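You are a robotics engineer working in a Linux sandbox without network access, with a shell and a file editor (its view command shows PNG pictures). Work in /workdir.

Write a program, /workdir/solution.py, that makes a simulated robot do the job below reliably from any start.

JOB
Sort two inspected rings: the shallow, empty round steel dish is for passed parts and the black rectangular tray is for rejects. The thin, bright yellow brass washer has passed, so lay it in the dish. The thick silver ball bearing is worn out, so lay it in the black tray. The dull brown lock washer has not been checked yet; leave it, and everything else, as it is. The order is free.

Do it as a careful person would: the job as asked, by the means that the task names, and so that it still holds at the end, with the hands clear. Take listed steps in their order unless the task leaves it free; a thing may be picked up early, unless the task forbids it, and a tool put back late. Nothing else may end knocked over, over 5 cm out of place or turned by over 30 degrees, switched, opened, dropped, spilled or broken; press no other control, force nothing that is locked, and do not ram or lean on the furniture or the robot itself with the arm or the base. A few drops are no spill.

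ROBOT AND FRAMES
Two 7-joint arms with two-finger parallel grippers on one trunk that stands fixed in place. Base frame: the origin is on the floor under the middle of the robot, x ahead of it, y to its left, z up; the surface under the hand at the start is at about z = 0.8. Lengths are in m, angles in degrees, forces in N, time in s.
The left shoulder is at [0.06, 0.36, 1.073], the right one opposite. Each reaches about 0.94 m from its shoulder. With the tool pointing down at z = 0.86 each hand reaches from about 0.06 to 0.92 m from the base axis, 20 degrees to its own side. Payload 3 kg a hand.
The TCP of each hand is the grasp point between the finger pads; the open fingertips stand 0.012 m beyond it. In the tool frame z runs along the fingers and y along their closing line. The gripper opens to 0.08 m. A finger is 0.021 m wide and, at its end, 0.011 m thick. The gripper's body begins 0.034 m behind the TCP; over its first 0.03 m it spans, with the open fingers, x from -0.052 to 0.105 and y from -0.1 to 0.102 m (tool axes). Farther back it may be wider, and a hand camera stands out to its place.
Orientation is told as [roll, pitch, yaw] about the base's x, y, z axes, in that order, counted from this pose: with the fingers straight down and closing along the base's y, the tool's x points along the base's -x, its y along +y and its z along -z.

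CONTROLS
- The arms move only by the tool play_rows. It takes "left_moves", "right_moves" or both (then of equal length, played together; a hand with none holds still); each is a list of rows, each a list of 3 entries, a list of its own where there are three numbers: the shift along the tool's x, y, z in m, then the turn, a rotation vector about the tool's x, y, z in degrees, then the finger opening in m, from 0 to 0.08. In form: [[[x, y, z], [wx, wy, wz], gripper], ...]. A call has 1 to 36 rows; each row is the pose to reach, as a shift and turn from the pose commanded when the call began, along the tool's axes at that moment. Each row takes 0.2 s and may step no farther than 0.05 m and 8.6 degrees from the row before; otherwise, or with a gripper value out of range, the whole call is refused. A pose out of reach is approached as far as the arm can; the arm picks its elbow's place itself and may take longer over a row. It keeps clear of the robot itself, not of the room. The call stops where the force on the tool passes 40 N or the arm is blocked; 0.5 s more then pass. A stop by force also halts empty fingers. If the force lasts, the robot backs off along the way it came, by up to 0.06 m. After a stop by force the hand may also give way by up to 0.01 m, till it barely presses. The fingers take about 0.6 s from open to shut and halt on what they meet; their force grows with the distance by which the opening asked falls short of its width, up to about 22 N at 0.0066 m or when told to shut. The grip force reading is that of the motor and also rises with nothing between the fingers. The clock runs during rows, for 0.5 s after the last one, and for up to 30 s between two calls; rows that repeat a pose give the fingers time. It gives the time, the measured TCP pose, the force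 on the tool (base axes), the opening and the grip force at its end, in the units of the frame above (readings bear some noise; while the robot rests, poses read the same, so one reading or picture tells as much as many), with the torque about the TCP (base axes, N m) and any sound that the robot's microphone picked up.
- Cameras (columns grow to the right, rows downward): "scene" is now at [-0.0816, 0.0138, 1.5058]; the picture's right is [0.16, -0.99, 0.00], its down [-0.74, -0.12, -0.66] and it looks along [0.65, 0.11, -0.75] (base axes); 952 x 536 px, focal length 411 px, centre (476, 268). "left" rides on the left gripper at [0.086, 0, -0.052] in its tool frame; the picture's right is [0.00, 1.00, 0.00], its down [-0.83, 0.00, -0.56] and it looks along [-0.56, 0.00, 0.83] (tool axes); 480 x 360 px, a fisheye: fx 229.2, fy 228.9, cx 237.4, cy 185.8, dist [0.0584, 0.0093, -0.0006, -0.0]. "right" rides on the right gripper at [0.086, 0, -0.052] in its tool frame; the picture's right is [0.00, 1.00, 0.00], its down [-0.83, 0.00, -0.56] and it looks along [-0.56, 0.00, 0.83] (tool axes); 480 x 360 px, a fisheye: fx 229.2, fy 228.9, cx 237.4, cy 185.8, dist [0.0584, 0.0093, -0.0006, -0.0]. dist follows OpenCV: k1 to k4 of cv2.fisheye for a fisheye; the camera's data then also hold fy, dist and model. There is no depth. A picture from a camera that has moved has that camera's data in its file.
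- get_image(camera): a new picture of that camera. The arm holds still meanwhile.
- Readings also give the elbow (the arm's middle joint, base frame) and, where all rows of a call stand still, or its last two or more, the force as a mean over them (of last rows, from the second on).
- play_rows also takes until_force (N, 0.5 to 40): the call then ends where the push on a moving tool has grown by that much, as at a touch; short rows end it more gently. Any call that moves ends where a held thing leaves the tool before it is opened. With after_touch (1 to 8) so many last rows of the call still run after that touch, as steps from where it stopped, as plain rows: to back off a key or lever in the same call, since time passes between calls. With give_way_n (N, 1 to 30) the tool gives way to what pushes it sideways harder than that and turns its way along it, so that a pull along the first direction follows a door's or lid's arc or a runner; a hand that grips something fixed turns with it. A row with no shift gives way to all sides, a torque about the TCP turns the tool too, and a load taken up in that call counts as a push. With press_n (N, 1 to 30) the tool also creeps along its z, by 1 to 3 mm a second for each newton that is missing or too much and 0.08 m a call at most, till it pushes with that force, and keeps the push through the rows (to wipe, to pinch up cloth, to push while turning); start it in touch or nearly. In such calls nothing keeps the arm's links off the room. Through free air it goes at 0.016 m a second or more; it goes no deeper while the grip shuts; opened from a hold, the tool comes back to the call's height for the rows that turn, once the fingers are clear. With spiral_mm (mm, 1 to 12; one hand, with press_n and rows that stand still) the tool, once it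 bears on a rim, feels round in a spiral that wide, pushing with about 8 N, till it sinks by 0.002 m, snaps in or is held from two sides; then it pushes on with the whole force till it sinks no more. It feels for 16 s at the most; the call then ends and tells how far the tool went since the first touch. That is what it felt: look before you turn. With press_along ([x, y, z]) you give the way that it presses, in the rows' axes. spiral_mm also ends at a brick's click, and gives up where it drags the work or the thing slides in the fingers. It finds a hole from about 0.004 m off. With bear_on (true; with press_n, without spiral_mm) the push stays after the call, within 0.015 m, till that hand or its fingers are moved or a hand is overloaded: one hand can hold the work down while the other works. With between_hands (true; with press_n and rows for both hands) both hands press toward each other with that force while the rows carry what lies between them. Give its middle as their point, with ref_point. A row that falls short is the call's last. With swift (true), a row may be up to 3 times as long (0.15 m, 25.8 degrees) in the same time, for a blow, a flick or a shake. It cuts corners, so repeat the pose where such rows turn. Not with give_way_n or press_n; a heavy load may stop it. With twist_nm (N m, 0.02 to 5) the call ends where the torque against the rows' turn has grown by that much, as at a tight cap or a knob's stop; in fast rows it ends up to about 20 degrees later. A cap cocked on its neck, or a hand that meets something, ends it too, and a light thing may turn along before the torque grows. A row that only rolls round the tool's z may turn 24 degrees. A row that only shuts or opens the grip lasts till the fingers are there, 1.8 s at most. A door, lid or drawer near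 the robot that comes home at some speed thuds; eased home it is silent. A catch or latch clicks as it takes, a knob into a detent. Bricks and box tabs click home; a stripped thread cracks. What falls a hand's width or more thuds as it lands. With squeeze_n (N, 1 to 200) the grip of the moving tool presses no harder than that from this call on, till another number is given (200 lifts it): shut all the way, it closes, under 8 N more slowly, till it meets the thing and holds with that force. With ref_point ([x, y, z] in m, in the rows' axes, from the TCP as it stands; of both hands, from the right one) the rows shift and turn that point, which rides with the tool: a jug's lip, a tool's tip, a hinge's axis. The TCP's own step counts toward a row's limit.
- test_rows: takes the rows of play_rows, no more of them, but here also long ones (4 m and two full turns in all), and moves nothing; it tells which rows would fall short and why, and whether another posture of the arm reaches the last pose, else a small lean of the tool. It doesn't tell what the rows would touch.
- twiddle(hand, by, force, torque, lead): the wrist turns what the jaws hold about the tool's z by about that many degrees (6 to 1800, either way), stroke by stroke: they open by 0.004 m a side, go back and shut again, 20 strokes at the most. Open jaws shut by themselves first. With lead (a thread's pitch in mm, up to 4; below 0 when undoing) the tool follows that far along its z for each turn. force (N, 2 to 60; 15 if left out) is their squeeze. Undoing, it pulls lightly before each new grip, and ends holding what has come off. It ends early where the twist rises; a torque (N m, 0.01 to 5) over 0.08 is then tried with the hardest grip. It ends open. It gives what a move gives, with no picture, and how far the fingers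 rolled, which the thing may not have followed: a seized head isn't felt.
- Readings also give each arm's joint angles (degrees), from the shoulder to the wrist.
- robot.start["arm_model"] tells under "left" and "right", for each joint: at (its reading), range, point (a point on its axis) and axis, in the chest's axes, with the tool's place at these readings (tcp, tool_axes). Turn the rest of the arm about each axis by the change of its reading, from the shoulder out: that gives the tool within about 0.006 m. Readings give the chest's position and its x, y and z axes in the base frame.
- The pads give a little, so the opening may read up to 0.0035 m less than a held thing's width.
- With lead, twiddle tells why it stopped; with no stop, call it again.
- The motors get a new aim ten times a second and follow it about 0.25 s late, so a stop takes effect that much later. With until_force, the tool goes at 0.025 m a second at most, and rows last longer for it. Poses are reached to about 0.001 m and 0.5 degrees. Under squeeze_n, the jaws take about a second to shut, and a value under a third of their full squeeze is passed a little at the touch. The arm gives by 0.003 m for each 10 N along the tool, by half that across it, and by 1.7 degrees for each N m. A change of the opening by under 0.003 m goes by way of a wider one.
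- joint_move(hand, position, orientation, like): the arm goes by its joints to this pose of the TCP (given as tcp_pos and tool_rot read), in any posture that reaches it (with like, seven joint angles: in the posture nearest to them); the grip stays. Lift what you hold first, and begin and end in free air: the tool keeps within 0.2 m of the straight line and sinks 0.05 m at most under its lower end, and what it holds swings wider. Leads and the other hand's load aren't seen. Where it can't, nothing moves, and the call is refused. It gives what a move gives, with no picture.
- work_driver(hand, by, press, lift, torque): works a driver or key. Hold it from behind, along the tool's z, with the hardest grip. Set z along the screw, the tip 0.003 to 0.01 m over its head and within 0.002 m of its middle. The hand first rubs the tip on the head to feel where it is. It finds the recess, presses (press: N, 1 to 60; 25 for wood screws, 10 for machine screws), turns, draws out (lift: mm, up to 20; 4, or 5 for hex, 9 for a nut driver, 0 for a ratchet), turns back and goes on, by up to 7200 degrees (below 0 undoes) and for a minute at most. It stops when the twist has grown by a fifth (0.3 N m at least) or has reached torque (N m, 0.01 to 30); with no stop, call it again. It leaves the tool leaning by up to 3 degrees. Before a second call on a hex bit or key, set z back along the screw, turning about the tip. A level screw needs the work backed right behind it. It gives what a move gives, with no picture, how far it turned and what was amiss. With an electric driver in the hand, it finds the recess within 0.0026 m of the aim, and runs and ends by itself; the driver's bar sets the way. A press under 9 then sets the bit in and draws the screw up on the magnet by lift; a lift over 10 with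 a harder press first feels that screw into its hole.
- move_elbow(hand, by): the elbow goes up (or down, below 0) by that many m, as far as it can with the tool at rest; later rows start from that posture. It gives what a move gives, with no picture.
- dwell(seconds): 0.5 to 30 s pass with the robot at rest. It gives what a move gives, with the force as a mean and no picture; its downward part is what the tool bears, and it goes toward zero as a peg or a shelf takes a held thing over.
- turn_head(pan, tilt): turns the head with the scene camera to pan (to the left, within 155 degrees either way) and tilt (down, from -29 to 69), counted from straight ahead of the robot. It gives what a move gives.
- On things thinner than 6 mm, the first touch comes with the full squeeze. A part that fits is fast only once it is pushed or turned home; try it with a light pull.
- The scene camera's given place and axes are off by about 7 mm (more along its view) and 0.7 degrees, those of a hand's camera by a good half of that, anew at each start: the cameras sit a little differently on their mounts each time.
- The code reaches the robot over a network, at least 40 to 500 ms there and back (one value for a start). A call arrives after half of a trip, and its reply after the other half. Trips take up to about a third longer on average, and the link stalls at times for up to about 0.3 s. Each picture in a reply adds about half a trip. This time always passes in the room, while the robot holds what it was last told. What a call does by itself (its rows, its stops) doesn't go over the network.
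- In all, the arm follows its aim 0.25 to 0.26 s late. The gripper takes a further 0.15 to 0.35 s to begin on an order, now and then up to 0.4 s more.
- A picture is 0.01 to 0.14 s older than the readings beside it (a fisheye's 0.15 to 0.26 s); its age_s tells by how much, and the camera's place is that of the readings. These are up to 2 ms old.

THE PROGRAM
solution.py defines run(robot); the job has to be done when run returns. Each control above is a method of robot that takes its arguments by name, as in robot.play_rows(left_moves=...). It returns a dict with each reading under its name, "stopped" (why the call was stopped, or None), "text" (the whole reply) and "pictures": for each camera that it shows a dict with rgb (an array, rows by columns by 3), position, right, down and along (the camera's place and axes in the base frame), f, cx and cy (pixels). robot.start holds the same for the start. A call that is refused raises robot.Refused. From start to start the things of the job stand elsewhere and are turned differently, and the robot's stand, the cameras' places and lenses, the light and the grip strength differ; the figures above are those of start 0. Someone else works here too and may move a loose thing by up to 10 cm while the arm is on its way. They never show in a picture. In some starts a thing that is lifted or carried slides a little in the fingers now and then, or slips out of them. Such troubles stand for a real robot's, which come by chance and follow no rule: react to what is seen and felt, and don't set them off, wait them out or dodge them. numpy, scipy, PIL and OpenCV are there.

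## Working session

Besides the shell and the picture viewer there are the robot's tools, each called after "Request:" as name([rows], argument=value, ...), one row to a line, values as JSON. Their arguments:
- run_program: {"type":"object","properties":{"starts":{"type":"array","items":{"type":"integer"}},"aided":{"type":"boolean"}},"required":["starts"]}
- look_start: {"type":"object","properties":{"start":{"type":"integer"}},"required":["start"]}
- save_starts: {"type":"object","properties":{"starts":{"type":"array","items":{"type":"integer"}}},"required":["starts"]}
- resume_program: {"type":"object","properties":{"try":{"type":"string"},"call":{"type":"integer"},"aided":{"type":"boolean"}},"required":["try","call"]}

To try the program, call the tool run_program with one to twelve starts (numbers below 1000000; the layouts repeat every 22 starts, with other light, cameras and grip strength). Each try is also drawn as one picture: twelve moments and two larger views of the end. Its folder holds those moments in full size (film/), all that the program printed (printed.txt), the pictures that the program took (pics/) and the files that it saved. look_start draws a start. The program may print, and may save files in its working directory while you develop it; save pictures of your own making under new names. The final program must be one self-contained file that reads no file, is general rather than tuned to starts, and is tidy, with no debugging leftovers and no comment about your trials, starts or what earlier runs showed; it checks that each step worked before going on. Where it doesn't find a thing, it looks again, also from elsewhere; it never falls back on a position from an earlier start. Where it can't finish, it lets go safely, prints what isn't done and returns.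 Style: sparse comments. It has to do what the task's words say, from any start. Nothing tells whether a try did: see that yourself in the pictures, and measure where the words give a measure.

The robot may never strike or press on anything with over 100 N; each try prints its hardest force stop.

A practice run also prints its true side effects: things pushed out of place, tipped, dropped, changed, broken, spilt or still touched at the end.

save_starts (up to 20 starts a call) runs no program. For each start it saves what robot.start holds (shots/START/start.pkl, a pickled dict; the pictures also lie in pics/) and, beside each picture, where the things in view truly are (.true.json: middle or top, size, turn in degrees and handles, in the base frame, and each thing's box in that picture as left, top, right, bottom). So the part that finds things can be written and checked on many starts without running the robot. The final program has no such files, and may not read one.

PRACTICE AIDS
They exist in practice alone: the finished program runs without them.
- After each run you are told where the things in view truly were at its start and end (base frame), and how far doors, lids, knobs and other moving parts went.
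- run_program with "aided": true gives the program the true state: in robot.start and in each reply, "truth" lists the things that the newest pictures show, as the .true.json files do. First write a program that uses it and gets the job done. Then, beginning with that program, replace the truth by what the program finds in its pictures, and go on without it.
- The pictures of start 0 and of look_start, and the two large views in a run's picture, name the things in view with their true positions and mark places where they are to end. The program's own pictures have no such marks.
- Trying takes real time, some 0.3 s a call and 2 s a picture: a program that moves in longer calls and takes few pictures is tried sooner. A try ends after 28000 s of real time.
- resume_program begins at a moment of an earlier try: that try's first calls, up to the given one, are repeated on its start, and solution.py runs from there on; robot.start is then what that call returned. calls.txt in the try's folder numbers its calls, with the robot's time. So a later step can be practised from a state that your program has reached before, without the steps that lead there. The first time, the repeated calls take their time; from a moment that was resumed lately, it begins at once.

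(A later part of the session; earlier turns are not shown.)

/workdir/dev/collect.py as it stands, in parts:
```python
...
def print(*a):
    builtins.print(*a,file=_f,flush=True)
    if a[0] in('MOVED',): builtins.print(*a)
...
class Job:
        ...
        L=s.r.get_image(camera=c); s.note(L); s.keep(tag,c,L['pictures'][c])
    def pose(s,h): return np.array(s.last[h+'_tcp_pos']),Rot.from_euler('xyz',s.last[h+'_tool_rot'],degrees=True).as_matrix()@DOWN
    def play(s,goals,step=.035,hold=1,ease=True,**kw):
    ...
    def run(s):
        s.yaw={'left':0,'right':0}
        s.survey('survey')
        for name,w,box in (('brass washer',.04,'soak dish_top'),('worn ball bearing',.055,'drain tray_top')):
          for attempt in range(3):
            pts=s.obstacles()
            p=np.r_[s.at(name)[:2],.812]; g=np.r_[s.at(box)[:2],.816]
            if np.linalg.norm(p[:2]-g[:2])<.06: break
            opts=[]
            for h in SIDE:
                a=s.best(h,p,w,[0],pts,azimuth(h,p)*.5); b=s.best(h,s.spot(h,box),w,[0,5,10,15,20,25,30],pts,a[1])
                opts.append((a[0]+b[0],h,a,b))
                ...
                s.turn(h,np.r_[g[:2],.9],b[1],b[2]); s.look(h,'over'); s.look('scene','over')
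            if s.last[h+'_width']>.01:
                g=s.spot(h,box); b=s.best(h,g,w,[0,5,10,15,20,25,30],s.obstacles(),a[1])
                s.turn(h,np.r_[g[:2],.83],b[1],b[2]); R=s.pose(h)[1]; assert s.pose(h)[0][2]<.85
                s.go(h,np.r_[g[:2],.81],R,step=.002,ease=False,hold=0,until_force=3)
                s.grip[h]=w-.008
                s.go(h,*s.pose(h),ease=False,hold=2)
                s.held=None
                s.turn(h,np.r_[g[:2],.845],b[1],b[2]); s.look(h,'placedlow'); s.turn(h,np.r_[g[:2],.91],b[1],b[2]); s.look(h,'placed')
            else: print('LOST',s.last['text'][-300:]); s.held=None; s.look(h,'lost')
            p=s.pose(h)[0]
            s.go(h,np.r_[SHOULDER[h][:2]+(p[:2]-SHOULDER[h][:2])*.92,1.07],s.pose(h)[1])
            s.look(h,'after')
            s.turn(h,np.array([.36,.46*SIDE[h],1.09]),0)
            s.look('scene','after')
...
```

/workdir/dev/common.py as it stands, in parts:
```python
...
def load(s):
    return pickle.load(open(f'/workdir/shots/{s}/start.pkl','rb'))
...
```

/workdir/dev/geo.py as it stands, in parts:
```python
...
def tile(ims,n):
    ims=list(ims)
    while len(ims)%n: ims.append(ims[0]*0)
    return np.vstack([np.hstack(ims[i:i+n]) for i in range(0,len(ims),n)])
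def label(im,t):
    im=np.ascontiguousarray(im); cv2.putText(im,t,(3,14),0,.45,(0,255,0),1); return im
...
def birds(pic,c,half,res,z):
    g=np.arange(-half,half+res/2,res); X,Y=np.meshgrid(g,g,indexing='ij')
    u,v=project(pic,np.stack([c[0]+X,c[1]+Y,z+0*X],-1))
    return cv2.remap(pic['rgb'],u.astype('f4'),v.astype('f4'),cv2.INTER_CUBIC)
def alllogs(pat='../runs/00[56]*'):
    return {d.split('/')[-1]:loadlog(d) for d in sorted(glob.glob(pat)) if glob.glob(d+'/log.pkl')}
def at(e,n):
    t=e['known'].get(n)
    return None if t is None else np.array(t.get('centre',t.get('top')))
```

View /workdir/dev/h.png

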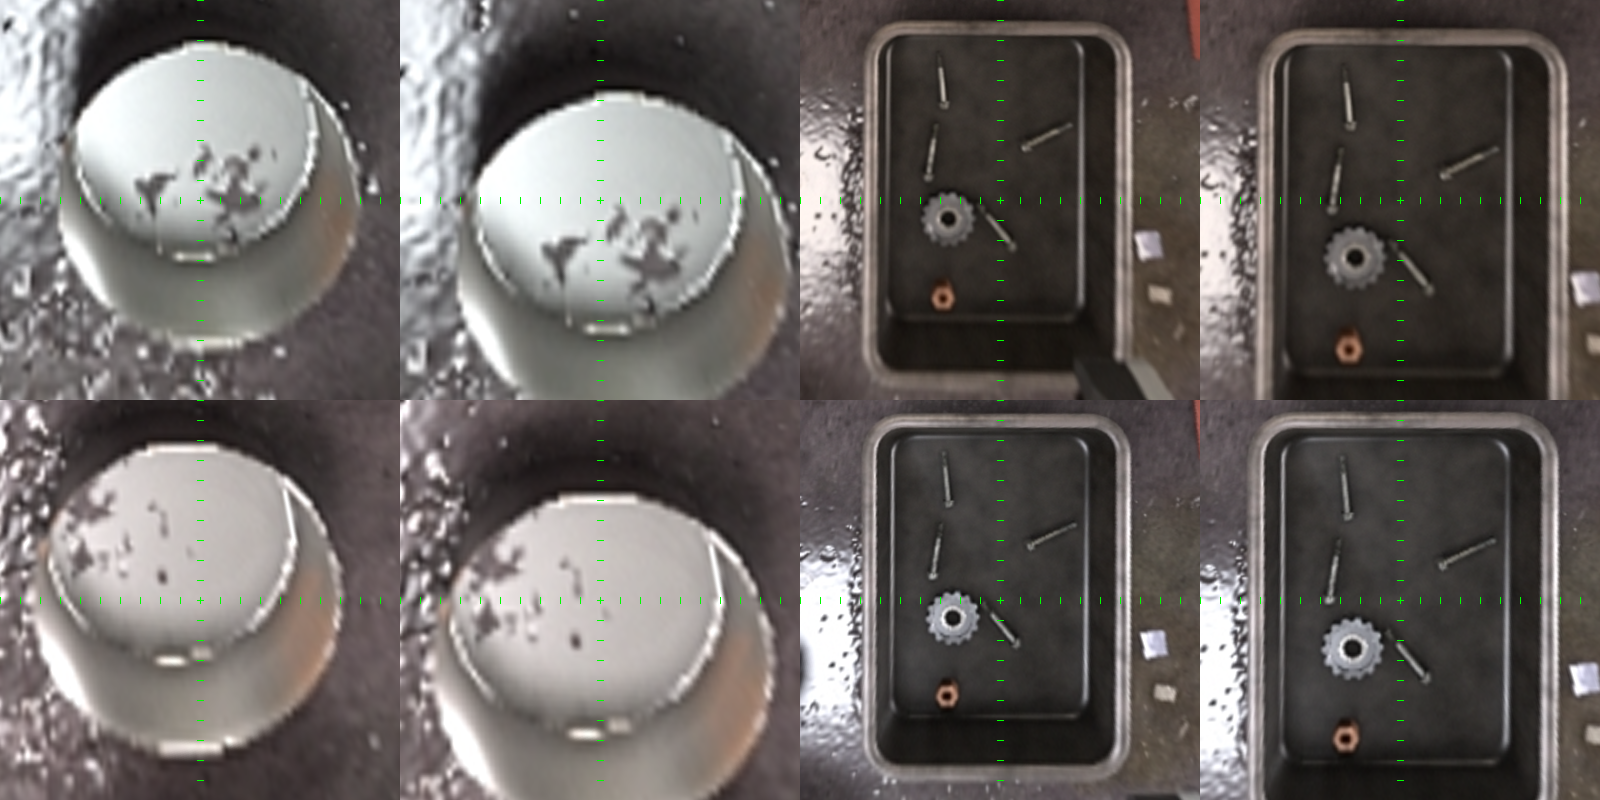

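```bash
cd /workdir/dev; cat > see.py <<'E'
import cv2
import numpy as np
from scipy import ndimage
from scipy.spatial.transform import Rotation

TABLE = 0.8
FLOOR = TABLE + 0.004
DISH_RIM, DISH_RADIUS, DISH_FLOOR_RADIUS = TABLE + 0.036, 0.075, 0.068
TRAY_RIM, TRAY_HALF, TRAY_LIP = TABLE + 0.05, np.array([0.183, 0.134]), 0.013
BASIN_RIM, BASIN_RADIUS = TABLE + 0.092, 0.121
BENCH = (0.14, 1.04, -0.62, 0.62)
DOWN = np.diag([-1.0, 1.0, -1.0])


def unit(degrees):
    a = np.radians(degrees)
    return np.stack([np.cos(a), np.sin(a)], -1)


def raised(xy, z):
    xy = np.asarray(xy, float)[..., :2]
    return np.concatenate([xy, np.full(xy.shape[:-1] + (1,), z)], -1)


def around(xy, half):
    return xy[0] - half, xy[0] + half, xy[1] - half, xy[1] + half


def grid(area, step):
    x, y = np.arange(area[0], area[1], step), np.arange(area[2], area[3], step)
    return np.stack(np.meshgrid(x, y, indexing="ij"), -1)


def blur(image, sigma):
    return cv2.GaussianBlur(image, (0, 0), sigma)


def peaks(score, spacing, count):
    i, j = np.nonzero((score == ndimage.maximum_filter(score, spacing)) & (score > 0))
    order = np.argsort(-score[i, j])[:count]
    return list(zip(i[order], j[order]))


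class View:
    """A picture that can be sampled at points of the base frame."""

    def __init__(self, picture, tool=None):
        self.camera = picture
        self.origin = np.array(picture["position"], float)
        self.axes = np.array([picture["right"], picture["down"], picture["along"]], float)
        self.rgb = np.asarray(picture["rgb"], np.float32)
        self.on_hand = tool is not None
        self.usable = np.ones(self.rgb.shape[:2], np.uint8)
        if self.on_hand:
            self.hide_gripper(*tool)

    def hide_gripper(self, tcp, axes, opening):
        rows, cols = np.indices(self.usable.shape)
        self.usable[np.hypot(cols - self.camera["cx"], rows - self.camera["cy"]) > 1.12 * self.camera["f"]] = 0
        finger = [(-0.003, 0.015), (0.014, 0.015), (0.031, -0.024), (0.031, -0.034), (0.008, -0.034), (-0.003, -0.01)]
        shapes = [[(x, side * (opening / 2 + y), z) for x in (-0.013, 0.013) for y, z in finger] for side in (-1, 1)]
        shapes += [[(0.025, y + dy, z) for dy in (0, 0.02) for z in (-0.029, -0.07)] for y in np.arange(-0.11, 0.1, 0.02)]
        for shape in shapes:
            corners = np.stack(self.project(tcp + np.array(shape) @ axes.T), -1).astype(np.int32)
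            cv2.fillConvexPoly(self.usable, cv2.convexHull(corners), 0)

    def project(self, points):
        c = self.camera
        x, y, z = np.moveaxis((points - self.origin) @ self.axes.T, -1, 0)
        if c.get("dist") is None:
            scale = 1 / np.maximum(z, 1e-3)
        else:
            r = np.hypot(x, y) + 1e-9
            angle = np.arctan2(r, z)
            scale = angle * np.polyval([*c["dist"][::-1], 1], angle ** 2) / r
        u, v = c["cx"] + c["f"] * x * scale, c["cy"] + c.get("fy", c["f"]) * y * scale
        return u.astype(np.float32), v.astype(np.float32)

    def sample(self, xy, z, image=None):
        """Picture values at a 2-d array of places, and which of these are in sight."""
        u, v = self.project(raised(xy, z))
        image = self.rgb if image is None else image
        values = cv2.remap(image, u, v, cv2.INTER_CUBIC, borderMode=cv2.BORDER_REPLICATE)
        return values, cv2.remap(self.usable, u, v, cv2.INTER_NEAREST) > 0

    def pixel(self, xy):
        """Size of one pixel on the bench."""
        ray = raised(xy, TABLE) - self.origin
        length = np.linalg.norm(ray, axis=-1)
        return length / self.camera["f"] * np.sqrt(length / np.abs(ray[..., 2]))


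def band(radius, inner, outer, soft):
    return (np.tanh((radius - inner) / soft) - np.tanh((radius - outer) / soft)) / 2


def kernel_radii(size, step):
    return np.hypot(*(np.indices((2 * size + 1,) * 2) - size)) * step


def ring_contrast(image, ring, outside):
    r = kernel_radii(18, 0.001)
    a, b = band(r, *ring, 0.0007), band(r, *outside, 0.0007)
    return cv2.filter2D(image, -1, (a / a.sum() - b / b.sum()).astype(np.float32))


def likeness(profiles, model, noise):
    """Correlation of radial profiles (last axis) with a model profile."""
    model = model - model.mean()
    p = profiles - profiles.mean(-1, keepdims=True)
    return (p * model).mean(-1) / model.std() / np.sqrt((p * p).mean(-1) + noise ** 2)


RADII = np.arange(0, 0.02, 0.0005)
SPOKES = unit(np.arange(0, 360, 15))


class Ring:
    """Finds a ring of known size: a coarse filter proposes places, spokes round each of them rate it."""

    def rate_at(self, view, places, z):
        points = places[:, None, None] + SPOKES[:, None] * RADII[:, None]
        values, seen = view.sample(points.reshape(-1, len(RADII), 2), z + self.thickness, self.channel(view))
        values, seen = values.reshape(points.shape[:3]), seen.reshape(points.shape[:3])
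        whole = seen[..., RADII <= self.radius].all(-1).mean(-1) > 0.7
        return self.rate(values, np.maximum(view.pixel(places[0]) * 0.8, 0.0008)) * whole

    def find(self, view, area, z=TABLE, count=8):
        places = grid(area, 0.001)
        image, seen = view.sample(places, z + self.thickness, self.channel(view))
        found = []
        for index in peaks(self.propose(image) * seen, 9, 3 * count):
            best = places[index]
            for step in (0.001, 0.0004):
                near = best + grid((-2, 3, -2, 3), 1).reshape(-1, 2) * step
                scores = self.rate_at(view, near, z)
                best = near[scores.argmax()]
            found.append((scores.max(), best))
        return sorted(found, key=lambda f: -f[0])[:count]


class BrassWasher(Ring):
    name, radius, thickness = "brass washer", 0.0095, 0.002

    def channel(self, view):
        r, g, b = np.moveaxis(view.rgb, -1, 0)
        return np.minimum(2 * g - r - b, r - b) / (np.maximum(r, g) * 0.5 + 70)

    def propose(self, image):
        return ring_contrast(image, (0.005, 0.0095), (0.012, 0.017))

    def rate(self, yellow, soft):
        ring = yellow[..., (RADII > 0.0055) & (RADII < 0.009)].mean(-1)
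        outside = yellow[..., (RADII > 0.012) & (RADII < 0.016)].mean(-1)
        contrast = np.percentile(ring - outside, 25, axis=-1)
        shape = likeness(yellow, band(RADII, 0.005, 0.0095, soft), 0.015).mean(-1)
        return shape * np.tanh(np.clip(contrast, 0, None) / 0.15)


class Bearing(Ring):
    name, radius, thickness = "ball bearing", 0.016, 0.009

    def channel(self, view):
        return np.log(view.rgb.mean(-1) + 15)

    def profile(self, r, soft):
        return 0.5 * band(r, 0.0075, 0.016, soft) + 0.5 * band(r, 0.0075, 0.0098, soft) + 0.5 * band(r, 0.014, 0.016, soft)

    def propose(self, image):
        r = kernel_radii(16, 0.001)
        weight = (r < 0.0155) / (r + 0.003)
        weight /= weight.sum()
        model = self.profile(r, 0.0012)
        model -= (model * weight).sum()
        mean, square, match = (cv2.filter2D(a, -1, k.astype(np.float32))
                               for a, k in ((image, weight), (image * image, weight), (image, model * weight)))
        return match / np.sqrt(np.maximum(square - mean * mean, 0) + 0.08 ** 2)

    def rate(self, grey, soft):
        model = self.profile(RADII, soft)
        parts = [(0, 0.0155), (0.008, 0.0156), (0.0115, 0.0195)]
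        hole, seal, edge = (likeness(grey[..., k], model[k], 0.04).mean(-1)
                            for k in ((RADII >= a) & (RADII < b) for a, b in parts))
        return np.clip(hole, 0, None) * (seal + edge) / 2


class LockWasher(Ring):
    name, radius, thickness = "lock washer", 0.011, 0.002

    def channel(self, view):
        r, g, b = np.moveaxis(view.rgb, -1, 0)
        return (r - b) / (r * 0.5 + 70)

    def propose(self, image):
        return ring_contrast(image, (0.007, 0.011), (0.013, 0.017))

    def rate(self, brown, soft):
        return likeness(brown, band(RADII, 0.0075, 0.011, soft), 0.015).mean(-1)
E
cat > ev1.py <<'E'
import sys,time
from geo import alllogs, at
from see import *
def mk(e):
    c=e['cam']; r=e['read']
    return View(e['pic'],None if c=='scene' else (np.array(r[c+'_tcp_pos']),Rotation.from_euler('xyz',r[c+'_tool_rot'],degrees=True).as_matrix()@DOWN,r[c+'_width']))
NAMES={'brass washer':BrassWasher(),'worn ball bearing':Bearing(),'lock washer':LockWasher()}
if __name__=='__main__':
  A=alllogs()
  for n,R in NAMES.items():
    print(n)
    for k,L in A.items():
        s=''
        for e in L:
            if e['tag']!='survey': continue
            t=at(e,n) if n!='lock washer' else at(L[-1],n)
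            if t is None: continue
            f=R.find(mk(e),BENCH); tol=.04 if e['cam']=='scene' else .012
            s+=' %.2f/%.2f '%(max([a for a,p in f if np.linalg.norm(p-t[:2])<tol],default=0),max([a for a,p in f if np.linalg.norm(p-t[:2])>=tol],default=0))
        print('  ',k[9:].ljust(3),s)
E
time python3 ev1.py
```

```text
brass washer
   0    0.00/0.26  0.00/0.20  0.87/0.22  0.92/0.07  0.84/0.22 
   3    0.22/0.22  0.75/0.10  0.00/0.23  0.44/0.10  0.64/0.24 
   5    0.00/0.26  0.87/0.07  0.39/0.23  0.63/0.06  0.73/0.27 
   7    0.00/0.24  0.00/0.22  0.86/0.21  0.86/0.08  0.59/0.27 
   45   0.83/0.24  0.93/0.12  0.33/0.21  0.75/0.11  0.52/0.25 
   46   0.74/0.24  0.87/0.32  0.00/0.22  0.49/0.12  0.53/0.26 
   47   0.33/0.23  0.81/0.11  0.00/0.23  0.44/0.08  0.58/0.27 
   48   0.86/0.26  0.92/0.07  0.63/0.23  0.78/0.05  0.67/0.24 
   50   0.00/0.24  0.00/0.18  0.73/0.22  0.86/0.07  0.84/0.22 
   52   0.54/0.21  0.74/0.28  0.42/0.21  0.48/0.06  0.65/0.22 
   53   0.89/0.25  0.00/0.10  0.74/0.23  0.87/0.07  0.76/0.21 
   54   0.92/0.28  0.87/0.12  0.70/0.22  0.77/0.13  0.80/0.27 
   55   0.00/0.26  0.89/0.10  0.46/0.23  0.28/0.04  0.51/0.24 
   56   0.77/0.21  0.88/0.11  0.19/0.19  0.57/0.07  0.64/0.24 
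worn ball bearing
   0    0.28/0.29  0.56/0.50  0.53/0.37  0.00/0.55  0.44/0.58 
   3    0.46/0.37  0.71/0.62  0.63/0.56  0.51/0.22  0.00/0.56 
   5    0.35/0.34  0.79/0.54  0.56/0.32  0.36/0.68  0.00/0.35 
   7    0.00/0.39  0.56/0.44  0.00/0.56  0.00/0.52  0.52/0.72 
   45   0.56/0.34  0.75/0.59  0.52/0.66  0.71/0.35  0.00/0.71 
   46   0.73/0.28  0.75/0.48  0.00/0.57  0.35/0.39  0.32/0.65 
   47   0.35/0.33  0.75/0.65  0.54/0.64  0.38/0.25  0.00/0.41 
   48   0.65/0.27  0.75/0.50  0.27/0.69  0.57/0.21  0.21/0.44 
   50   0.54/0.31  0.79/0.55  0.43/0.68  0.54/0.24  0.00/0.64 
   52   0.32/0.20  0.68/0.72  0.57/0.39  0.42/0.65  0.00/0.51 
   53   0.63/0.29  0.74/0.50  0.00/0.70  0.48/0.26  0.29/0.70 
   54   0.68/0.36  0.59/0.28  0.00/0.66  0.00/0.47  0.16/0.54 
   55   0.59/0.37  0.65/0.54  0.54/0.43  0.66/0.54  0.24/0.62 
   56   0.75/0.33  0.75/0.64  0.18/0.45  0.67/0.39  0.48/0.67 
lock washer
   0    0.77/0.52  0.00/0.52  0.00/0.53  0.00/0.51  0.00/0.53 
   3    0.00/0.45  0.00/0.53  0.00/0.50  0.00/0.31  0.00/0.58 
   5    0.00/0.74  0.76/0.51  0.00/0.52  0.42/0.55  0.00/0.65 
   7    0.74/0.38  0.00/0.54  0.00/0.49  0.00/0.45  0.00/0.48 
   45   0.00/0.47  0.00/0.67  0.00/0.38  0.00/0.40  0.00/0.58 
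   46   0.00/0.46  0.00/0.63  0.00/0.59  0.42/0.38  0.00/0.57 
   47   0.00/0.52  0.00/0.60  0.00/0.61  0.00/0.39  0.00/0.56 
   48   0.00/0.51  0.00/0.55  0.00/0.57  0.00/0.46  0.00/0.70 
   50   0.00/0.44  0.00/0.47  0.00/0.58  0.00/0.49  0.00/0.54 
   52   0.00/0.68  0.00/0.46  0.00/0.38  0.00/0.52  0.00/0.42 
   53   0.00/0.51  0.00/0.57  0.00/0.52  0.33/0.69  0.00/0.58 
   54   0.00/0.55  0.65/0.46  0.00/0.51  0.00/0.38  0.00/0.60 
   55   0.00/0.57  0.72/0.47  0.00/0.57  0.00/0.32  0.00/0.48 
   56   0.00/0.42  0.00/0.56  0.00/0.42  0.00/0.37  0.00/0.59 
real	3m16.465s
user	2m57.789s
sys	0m12.173s
```

```bash
cd /workdir/dev; cat > ev2.py <<'E'
from ev1 import *
from geo import birds,tile,label
import pickle
A=alllogs(); R=Bearing(); out=[]
for k,L in A.items():
    for e in L:
        if e['tag'] not in('survey','hover','low','high','placed'): continue
        t=at(e,'worn ball bearing'); v=mk(e)
        area=BENCH if e['tag']=='survey' else around(e['read'][e['cam']+'_tcp_pos'],.2)
        tol=.04 if e['cam']=='scene' else .012
        for a,p in R.find(v,area,count=6):
            pts=p+SPOKES[:,None]*np.arange(0,.036,.0005)[:,None]
            out.append(dict(k=k,tag=e['tag'],cam=e['cam'],s=a,p=p,true=np.linalg.norm(p-t[:2])<tol,px=v.pixel(p),pol=v.sample(pts,.809),im=birds(e['pic'],p,.035,.0007,.809)[:100,:100,::-1]))
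pickle.dump(out,open('bear.pkl','wb'))
F=sorted([o for o in out if not o['true']],key=lambda o:-o['s'])
T=sorted([o for o in out if o['true'] and o['tag']!='survey'],key=lambda o:o['s'])
cv2.imwrite('h.png',tile([label(o['im'],'%.2f %.1f'%(o['s'],o['px']*1e3)) for o in F[:216:3]+T[:36]],18))
E
time python3 ev2.py
```

```text
real	2m39.191s
user	2m29.322s
sys	0m5.876s
```

View /workdir/dev/h.png

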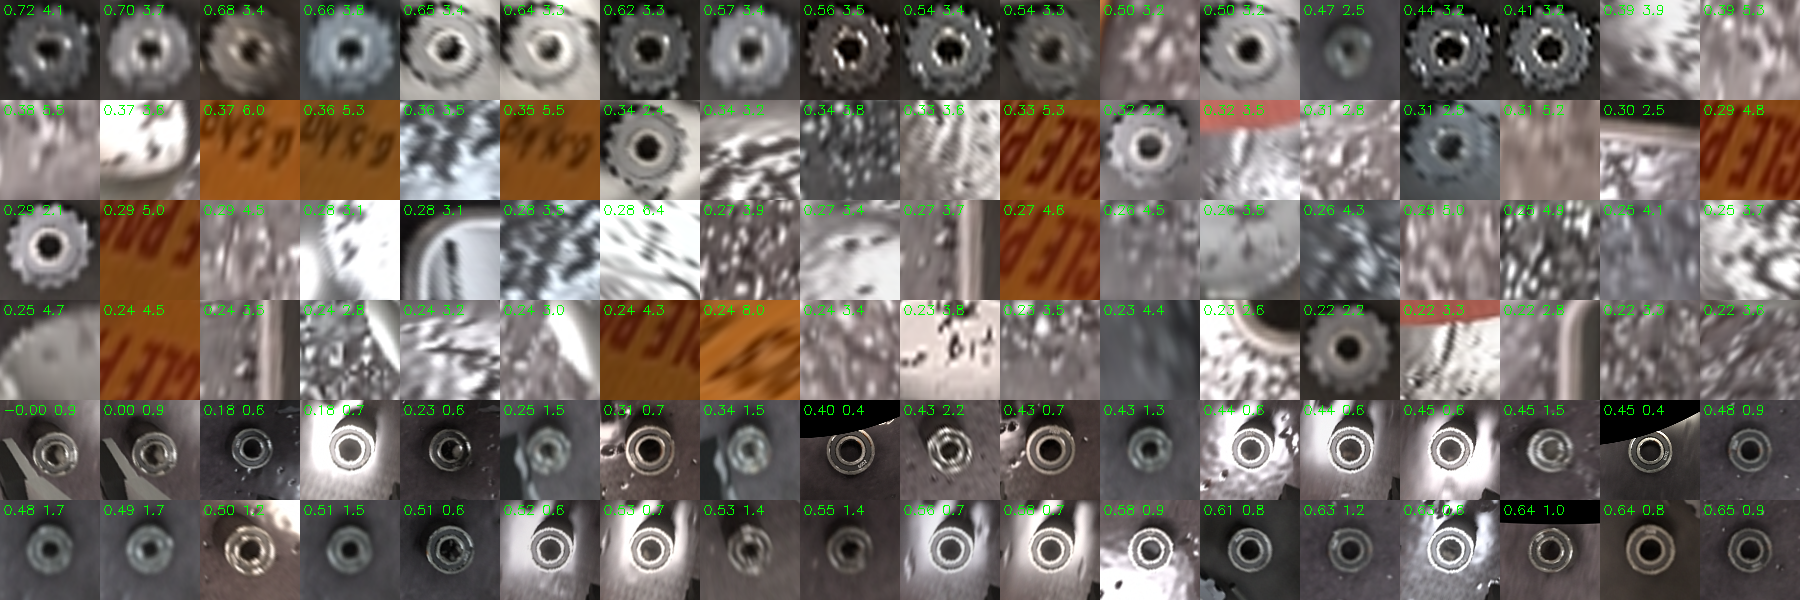

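```bash
cd /workdir/dev; python3 - <<'E'
import pickle,numpy as np,cv2
from geo import tile,label
out=pickle.load(open('bear.pkl','rb'))
T=sorted([o for o in out if o['true'] and o['tag']!='survey'],key=lambda o:o['s'])
ims=[]
for o in T[2:14]+T[-4:]:
    im=np.clip(o['pol'][0][:,:44,::-1]*(255/np.percentile(o['pol'][0][:,:34],98)),0,255).astype('u1')
    im=cv2.resize(im,None,fx=5,fy=6,interpolation=cv2.INTER_NEAREST)
    for r in(7.5,9.8,14,16): cv2.line(im,(int(r*10+2),130),(int(r*10+2),144),(0,0,255),1)
    ims.append(label(im,'%.2f %s %s'%(o['s'],o['k'][9:],o['tag'])))
cv2.imwrite('h.png',tile(ims,8))
E
```

```text
(no output)
```

View /workdir/dev/h.png

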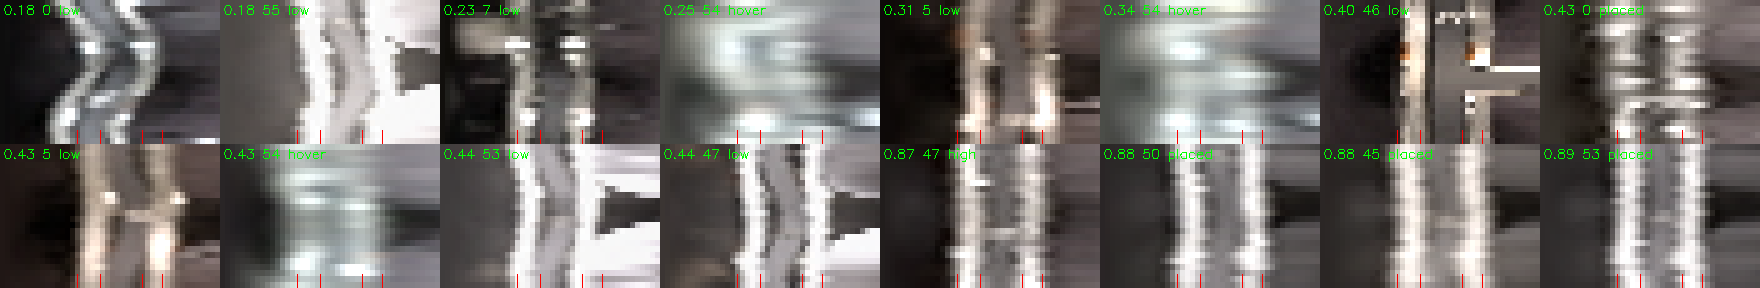

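```bash
cd /workdir/dev; python3 - <<'E'
s=open('see.py').read()
a=s.index('class Ring:'); b=s.index('class BrassWasher')
s=s[:a]+'''class Ring:
    """Finds a ring of known size: a coarse filter proposes places, spokes round each of them rate it."""

    def rate_at(self, view, image, places, z, scale):
        points = places[:, None, None] + SPOKES[:, None] * RADII[:, None] * scale
        values, seen = view.sample(points.reshape(-1, len(RADII), 2), z, image)
        values, seen = values.reshape(points.shape[:3]), seen.reshape(points.shape[:3])
        whole = seen[..., RADII <= self.radius].all(-1).mean(-1) > 0.7
        return self.rate(values, max(view.pixel(places[0]) * 0.8, 0.0008)) * whole

    def find(self, view, area, z=TABLE, count=6):
        """The best (score, place) pairs in the area."""
        z, image = z + self.thickness, self.channel(view)
        places = grid(area, 0.001)
        flat, seen = view.sample(places, z, image)
        steps = grid((-2, 3, -2, 3), 1).reshape(-1, 2)
        found = []
        for index in peaks(self.propose(flat) * seen, 11, 3 * count):
            place = places[index]
            slack = min(0.004 / (view.origin[2] - z), 0.05)
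            for step, scales in ((0.001, [1]), (0.0005, [1 - slack, 1, 1 + slack] if slack > 0.02 else [1])):
                near = place + steps * step
                scores = np.max([self.rate_at(view, image, near, z, s) for s in scales], 0)
                place = near[scores.argmax()]
            found.append((scores.max(), place))
        return sorted(found, key=lambda f: -f[0])[:count]


'''+s[b:]
s=s.replace("return np.clip(hole, 0, None) * (seal + edge) / 2","return np.clip(hole, 0, None) * (seal + np.maximum(edge, 0.5 * seal)) / 2")
s+='''

def edge_field(views, places, z):
    """Edge directions (as doubled angles) on the level z, averaged over the views that see each place."""
    total, count = np.zeros(places.shape[:2], np.complex64), np.zeros(places.shape[:2], np.float32)
    for view in views:
        rgb, seen = view.sample(places, z)
        seen = cv2.erode(seen.astype(np.uint8), np.ones((3, 3), np.uint8))
        gx, gy = np.gradient(blur(np.log(np.maximum(rgb.mean(-1), 0) + 15), 0.7))
        total += (gx + 1j * gy) ** 2 / (gx * gx + gy * gy + 0.04 ** 2) * seen
        count += seen
    field = total / np.maximum(count, 1)
    return blur(field.real, 0.8), blur(field.imag, 0.8), (count > 0).astype(np.float32)


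def outline_score(field, points, normals, step):
    """For each place, how well the edges follow an outline centred there."""
    cells = np.round(points / step).astype(int)
    size = np.abs(cells).max()
    score = 0
    for image, weight in zip(field, unit(2 * normals).T):
        kernel = np.zeros((2 * size + 1,) * 2, np.float32)
        np.add.at(kernel, tuple((cells + size).T), weight / len(points))
        score = score + cv2.filter2D(image, -1, kernel, borderType=cv2.BORDER_CONSTANT)
    return score


def circle(radius):
    angles = np.arange(0, 360, 2.0)
    return unit(angles) * radius, angles


def tray_outline(yaw, inset=0.0):
    corner = 0.035
    along = np.linspace(-1, 1, 60)
    points, normals = [], []
    for normal, (across, length) in zip((0, 90, 180, 270), (TRAY_HALF, TRAY_HALF[::-1]) * 2):
        out, side = unit(yaw + normal), unit(yaw + normal + 90)
        arc = yaw + normal + np.arange(0, 90, 10)
        points += [out * (across - inset) + side * (length - corner) * along[:, None],
                   out * (across - corner) + side * (length - corner) + unit(arc) * (corner - inset)]
        normals += [np.full(len(along), yaw + normal), arc]
    return np.vstack(points), np.concatenate(normals)


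def widened(area, margin):
    return area[0] - margin, area[1] + margin, area[2] - margin, area[3] + margin


def find_round(views, area, circles):
    """Best (score, middle) of a vessel made of level circles (radius, z, weight)."""
    step, pad = 0.002, int(circles[0][0] / 0.002) + 2
    places = grid(widened(area, pad * step), step)
    score = sum(w * outline_score(edge_field(views, places, z), *circle(r), step) for r, z, w in circles)
    score, places = score[pad:-pad, pad:-pad], places[pad:-pad, pad:-pad]
    best = np.unravel_index(score.argmax(), score.shape)
    return score[best], places[best]


def find_dish(views, area):
    return find_round(views, area, [(DISH_RADIUS, DISH_RIM, 0.7), (DISH_FLOOR_RADIUS, FLOOR, 0.3)])


def find_basin(views):
    return find_round(views, (0.5, 1.25, -0.6, 0.6), [(BASIN_RADIUS, BASIN_RIM, 0.5), (BASIN_RADIUS - 0.01, BASIN_RIM, 0.5)])


def find_tray(views, area, yaws):
    """Best (score, middle, yaw of the long side)."""
    step, pad = 0.003, 75
    places = grid(widened(area, pad * step), step)
    field = edge_field(views, places, TRAY_RIM)

    def fit(yaw):
        score = sum(outline_score(field, *tray_outline(yaw, inset), step) for inset in (0, TRAY_LIP))[pad:-pad, pad:-pad] / 2
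        best = np.unravel_index(score.argmax(), score.shape)
        return score[best], places[pad:-pad, pad:-pad][best], yaw

    coarse = max(map(fit, yaws), key=lambda f: f[0])
    return max(map(fit, coarse[2] + np.arange(-2, 2.1, 1)), key=lambda f: f[0])


def find_carton(views):
    """Points of the space that looks like cardboard from every view and stands on the bench."""
    places = grid((0.3, 1.2, -0.8, 0.8), 0.01)
    masks = []
    for view in views:
        r, g, b = np.moveaxis(blur(view.rgb, 1), -1, 0)
        orange = ((r - b > 0.4 * r + 5) & (g - b > 0.15 * r) & (r - g > 0.08 * r)).astype(np.uint8)
        masks.append(cv2.morphologyEx(orange, cv2.MORPH_CLOSE, np.ones((9, 9), np.uint8)).astype(np.float32))
    levels = []
    for z in TABLE + np.arange(0.015, 0.12, 0.02):
        samples = [view.sample(places, z, mask) for view, mask in zip(views, masks)]
        hits = sum((value > 0.5) & seen for value, seen in samples)
        misses = sum((value <= 0.5) & seen for value, seen in samples)
        levels.append((hits >= 2) & (hits >= 3 * misses))
    footprint = np.mean(levels, 0) > 0.8
    return places[ndimage.binary_opening(footprint, np.ones((3, 3)))]
'''
open('see.py','w').write(s)
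E
cat > ev3.py <<'E'
from ev1 import *
from geo import tile,label
A=alllogs(); ims=[]
for k,L in A.items():
    es=[e for e in L if e['tag']=='survey']; V=[mk(e) for e in es]; t0=time.time()
    d=find_dish(V[:4],BENCH); t=find_tray(V[:4],BENCH,np.arange(0,180,4)); b=find_basin(V[:4]); c=find_carton(V)
    e=es[-1]; sc=at(L[-1],'cardboard scrap')[:2]
    print(k[9:].ljust(3),'dish %.2f'%d[0],np.round(1e3*(d[1]-at(e,'soak dish_top')[:2])),'tray %.2f'%t[0],np.round(1e3*(t[1]-at(e,'drain tray')[:2])),(t[2]-e['known']['drain tray']['yaw'])%180-90,'basin %.2f'%b[0],np.round(1e3*(b[1]-sc-[.428,.33])),'%.1fs'%(time.time()-t0),end=' | ')
    for e in L:
        if e['tag']=='over' and e['cam']!='scene':
            p=np.array(e['read'][e['cam']+'_tcp_pos'][:2]); v=mk(e)
            if np.linalg.norm(p-at(e,'soak dish_top')[:2])<.05:
                d=find_dish([v],around(p,.15)); print('D %.2f'%d[0],np.round(1e3*(d[1]-at(e,'soak dish_top')[:2])),end=' ')
            elif np.linalg.norm(p-at(e,'drain tray')[:2])<.05:
                d=find_tray([v],around(p,.15),t[2]+np.arange(-32,33,4)); print('T %.2f'%d[0],np.round(1e3*(d[1]-at(e,'drain tray')[:2])),d[2]-t[2],end=' ')
    print()
    im=np.zeros((200,200,3),'u1'); o=sc+[.221,-.077]
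    for p in c: cv2.circle(im,tuple(((p-o)[::-1]*250+100).astype(int).tolist()),1,(0,128,255),-1)
    cv2.polylines(im,[np.int32([(unit(166)*.1125*i+unit(256)*.15*j)[::-1]*250+100 for i,j in((1,1),(1,-1),(-1,-1),(-1,1))])],True,(255,255,255))
    ims.append(label(im,k[9:]+' %d'%len(c)))
cv2.imwrite('h.png',tile(ims,7))
E
time python3 ev3.py
```

```text
0   dish 0.46 [-3. 10.] tray 0.56 [-3. -2.] 0.0 basin 0.63 [-20.   1.] 8.3s | D 0.44 [5. 2.] T 0.18 [-31. -22.] 0.0 
3   dish 0.41 [2. 3.] tray 0.64 [-6.  1.] 0.0 basin 0.38 [-12.   1.] 6.8s | 
5   dish 0.47 [-5.  1.] tray 0.66 [-7. -1.] 0.0 basin 0.48 [ 2. -9.] 5.5s | D 0.45 [-6. -4.] T 0.28 [16. -7.] -3.0 
7   dish 0.48 [-11.   4.] tray 0.67 [-11.   0.] 0.0 basin 0.57 [-30.   5.] 5.3s | D 0.41 [-2. -2.] T 0.20 [-29.  -6.] 5.0 
45  dish 0.46 [-3.  5.] tray 0.74 [-3. -2.] 0.0 basin 0.36 [-4.  3.] 5.7s | D 0.57 [-2.  3.] T 0.22 [-6. -4.] -2.0 
46  dish 0.49 [ 0. -6.] tray 0.74 [-4. -6.] 0.0 basin 0.48 [  4. -11.] 5.6s | D 0.49 [-1. -7.] T 0.23 [-9. -2.] 0.0 
47  dish 0.47 [2. 3.] tray 0.68 [-3.  1.] 0.0 basin 0.39 [-6.  3.] 6.3s | D 0.61 [-2.  1.] T 0.24 [-1.  5.] 0.0 
48  dish 0.48 [-6. -1.] tray 0.63 [-6.  0.] 0.0 basin 0.42 [-10.  -9.] 7.0s | D 0.55 [-4. -4.] T 0.24 [-9.  4.] -2.0 
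50  dish 0.49 [-4. -3.] tray 0.64 [-4. -2.] 0.0 basin 0.48 [-10.  -5.] 6.1s | D 0.55 [ 1. -1.] T 0.23 [-10.  -0.] -2.0 
52  dish 0.47 [5. 1.] tray 0.76 [1. 2.] 0.0 basin 0.46 [ 4. -1.] 7.8s | D 0.54 [1. 1.] T 0.23 [-4.  1.] 0.0 
53  dish 0.37 [-4.  4.] tray 0.58 [-9.  6.] 0.0 basin 0.38 [0. 3.] 7.6s | D 0.44 [-3.  3.] T 0.23 [-18.  -4.] -1.0 
54  dish 0.33 [-3.  1.] tray 0.60 [-3.  5.] 0.0 basin 0.40 [-34.   1.] 7.8s | T 0.29 [-0.  0.] 0.0 
55  dish 0.42 [-5.  1.] tray 0.58 [-3.  1.] 0.0 basin 0.41 [-16.   1.] 7.0s | D 0.44 [ 2. -2.] T 0.26 [ 9. -4.] 3.0 
56  dish 0.46 [-2. -5.] tray 0.58 [-3. -5.] -1.0 basin 0.39 [-16.  -7.] 7.7s | D 0.54 [ 2. -4.] 
real	1m50.253s
user	1m48.687s
sys	0m4.337s
```

View /workdir/dev/h.png

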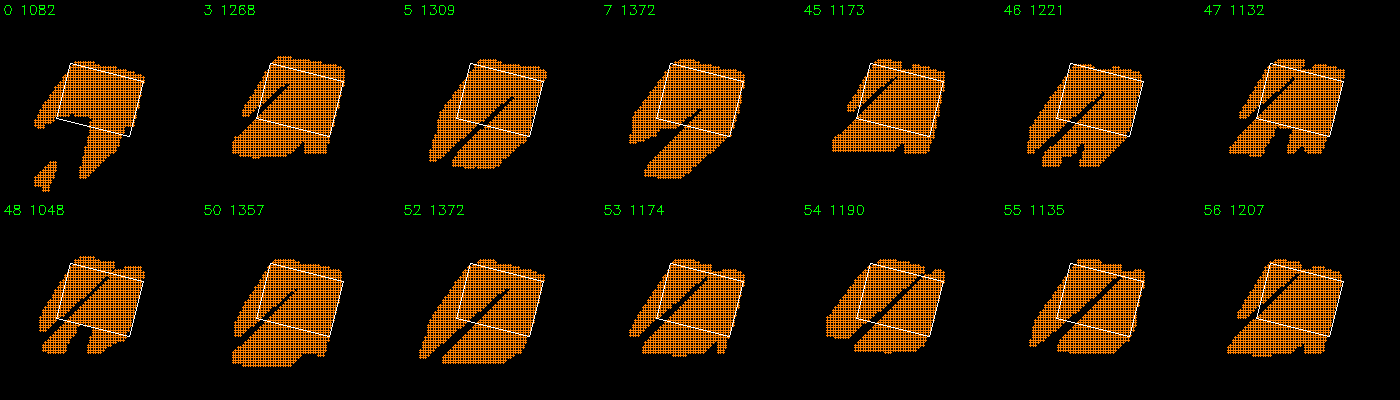

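```bash
cd /workdir/dev; cat > ev4.py <<'E'
from ev1 import *
import pickle
A=alllogs(); out=[]
for k,L in A.items():
    for e in L:
        if e['tag'] not in('hover','low','high','placed','placedlow','touch','after') or e['cam']=='scene': continue
        v=mk(e); tcp=np.array(e['read'][e['cam']+'_tcp_pos'])
        for n,R in NAMES.items():
            t=at(e,n) if n!='lock washer' else at(L[-1],n)
            if t is None: continue
            z=.8 if t[2]-R.thickness/2<.802 else .804
            f=R.find(v,around(tcp,.15),z=z,count=3)
            tr=[(a,p) for a,p in f if np.linalg.norm(p-t[:2])<.012]
            yaw=e['read'][e['cam']+'_tool_rot'][2]
            er=(tr[0][1]-t[:2]) if tr else np.array([np.nan]*2)
            out.append(dict(k=k,n=n,tag=e['tag'],cam=e['cam'],d=np.linalg.norm(tcp[:2]-t[:2]),s=tr[0][0] if tr else 0,err=np.array([er@unit(yaw),er@unit(yaw+90)]),f=max([a for a,p in f if np.linalg.norm(p-t[:2])>=.012],default=0)))
pickle.dump(out,open('ev4.pkl','wb'))
np.set_printoptions(linewidth=200,precision=2,suppress=True)
for n in NAMES:
    for tag in('high','hover','low','touch','placedlow','placed','after'):
        O=[o for o in out if o['n']==n and o['tag']==tag]
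        N=[o for o in O if o['d']<(.01 if tag!='after' else .09) or (n=='lock washer' and o['d']<.1)]
        if not N: continue
        E=np.array([o['err'] for o in N])*1e3
        print(n,tag,len(N),'low',np.sort([o['s'] for o in N])[:6],'false',np.sort([o['f'] for o in O])[::-1][:4],'err mean',np.nanmean(E,0),'sd',np.nanstd(E,0),'max',np.nanmax(abs(E),0))
E
time python3 ev4.py 2>/dev/null
```

```text
brass washer high 21 low [0.88 0.88 0.88 0.9  0.9  0.91] false [0.09 0.09 0.08 0.08] err mean [-1.41 -1.06] sd [2.42 3.28] max [5.55 5.7 ]
brass washer hover 27 low [0.92 0.92 0.92 0.92 0.92 0.93] false [0.1  0.08 0.07 0.06] err mean [-1.36 -0.37] sd [2.09 3.03] max [5.16 5.54]
brass washer low 21 low [0.56 0.61 0.75 0.93 0.93 0.93] false [0.26 0.14 0.1  0.1 ] err mean [-2.34 -0.74] sd [2.82 3.01] max [6.04 5.22]
brass washer touch 21 low [0.81 0.85 0.89 0.89 0.9  0.9 ] false [0.16 0.13 0.1  0.08] err mean [-2.72 -0.84] sd [4.33 2.74] max [8.81 5.22]
brass washer placedlow 8 low [0.91 0.93 0.94 0.94 0.95 0.97] false [0.15 0.14 0.11 0.07] err mean [-1.    0.25] sd [2.83 2.28] max [5.09 3.25]
brass washer placed 11 low [0.   0.44 0.95 0.96 0.96 0.96] false [0.23 0.17 0.08 0.06] err mean [-1.64  0.22] sd [2.06 2.26] max [4.86 3.45]
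brass washer after 18 low [0.81 0.83 0.83 0.87 0.87 0.88] false [0.18 0.15 0.11 0.09] err mean [-2.01 -1.36] sd [2.63 3.44] max [5.73 6.  ]
worn ball bearing high 14 low [0.62 0.73 0.73 0.82 0.83 0.84] false [0.27 0.27 0.26 0.25] err mean [-0.9  -0.83] sd [3.35 2.24] max [5.6  4.51]
worn ball bearing hover 14 low [0.62 0.65 0.65 0.66 0.7  0.72] false [0.3  0.3  0.27 0.27] err mean [-0.79 -0.62] sd [3.   2.01] max [5.24 3.64]
worn ball bearing low 14 low [0.36 0.52 0.52 0.52 0.56 0.58] false [0.36 0.28 0.27 0.27] err mean [ 0.02 -0.57] sd [4.04 1.9 ] max [8.33 3.43]
worn ball bearing touch 14 low [0.   0.19 0.45 0.5  0.55 0.56] false [0.56 0.26 0.2  0.17] err mean [ 1.2  -0.72] sd [5.31 1.85] max [11.84  3.58]
worn ball bearing placedlow 9 low [0.67 0.69 0.69 0.7  0.71 0.72] false [0.23 0.18 0.18 0.17] err mean [ 0.32 -0.25] sd [2.92 1.87] max [4.56 3.31]
worn ball bearing placed 12 low [0.63 0.77 0.78 0.81 0.83 0.83] false [0.25 0.21 0.21 0.2 ] err mean [-0.89 -0.24] sd [2.57 2.05] max [4.82 4.21]
worn ball bearing after 13 low [0.68 0.7  0.71 0.77 0.79 0.8 ] false [0.24 0.23 0.21 0.21] err mean [-1.55 -0.73] sd [3.11 2.58] max [5.99 5.4 ]
lock washer high 5 low [0.82 0.84 0.85 0.86 0.89] false [0.57 0.57 0.56 0.56] err mean [-2.11 -1.19] sd [1.75 3.07] max [4.06 4.69]
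lock washer hover 5 low [0.86 0.88 0.89 0.9  0.91] false [0.65 0.63 0.63 0.61] err mean [-2.08 -1.08] sd [1.22 2.55] max [3.55 3.83]
lock washer low 5 low [0.   0.67 0.84 0.87 0.88] false [0.81 0.77 0.73 0.71] err mean [-2.49 -0.64] sd [1.24 2.98] max [4.16 4.38]
lock washer touch 4 low [0.   0.   0.74 0.83] false [0.82 0.79 0.78 0.68] err mean [-2.99 -0.43] sd [2.74 4.84] max [5.73 5.27]
real	2m32.004s
user	2m24.675s
sys	0m4.599s
```

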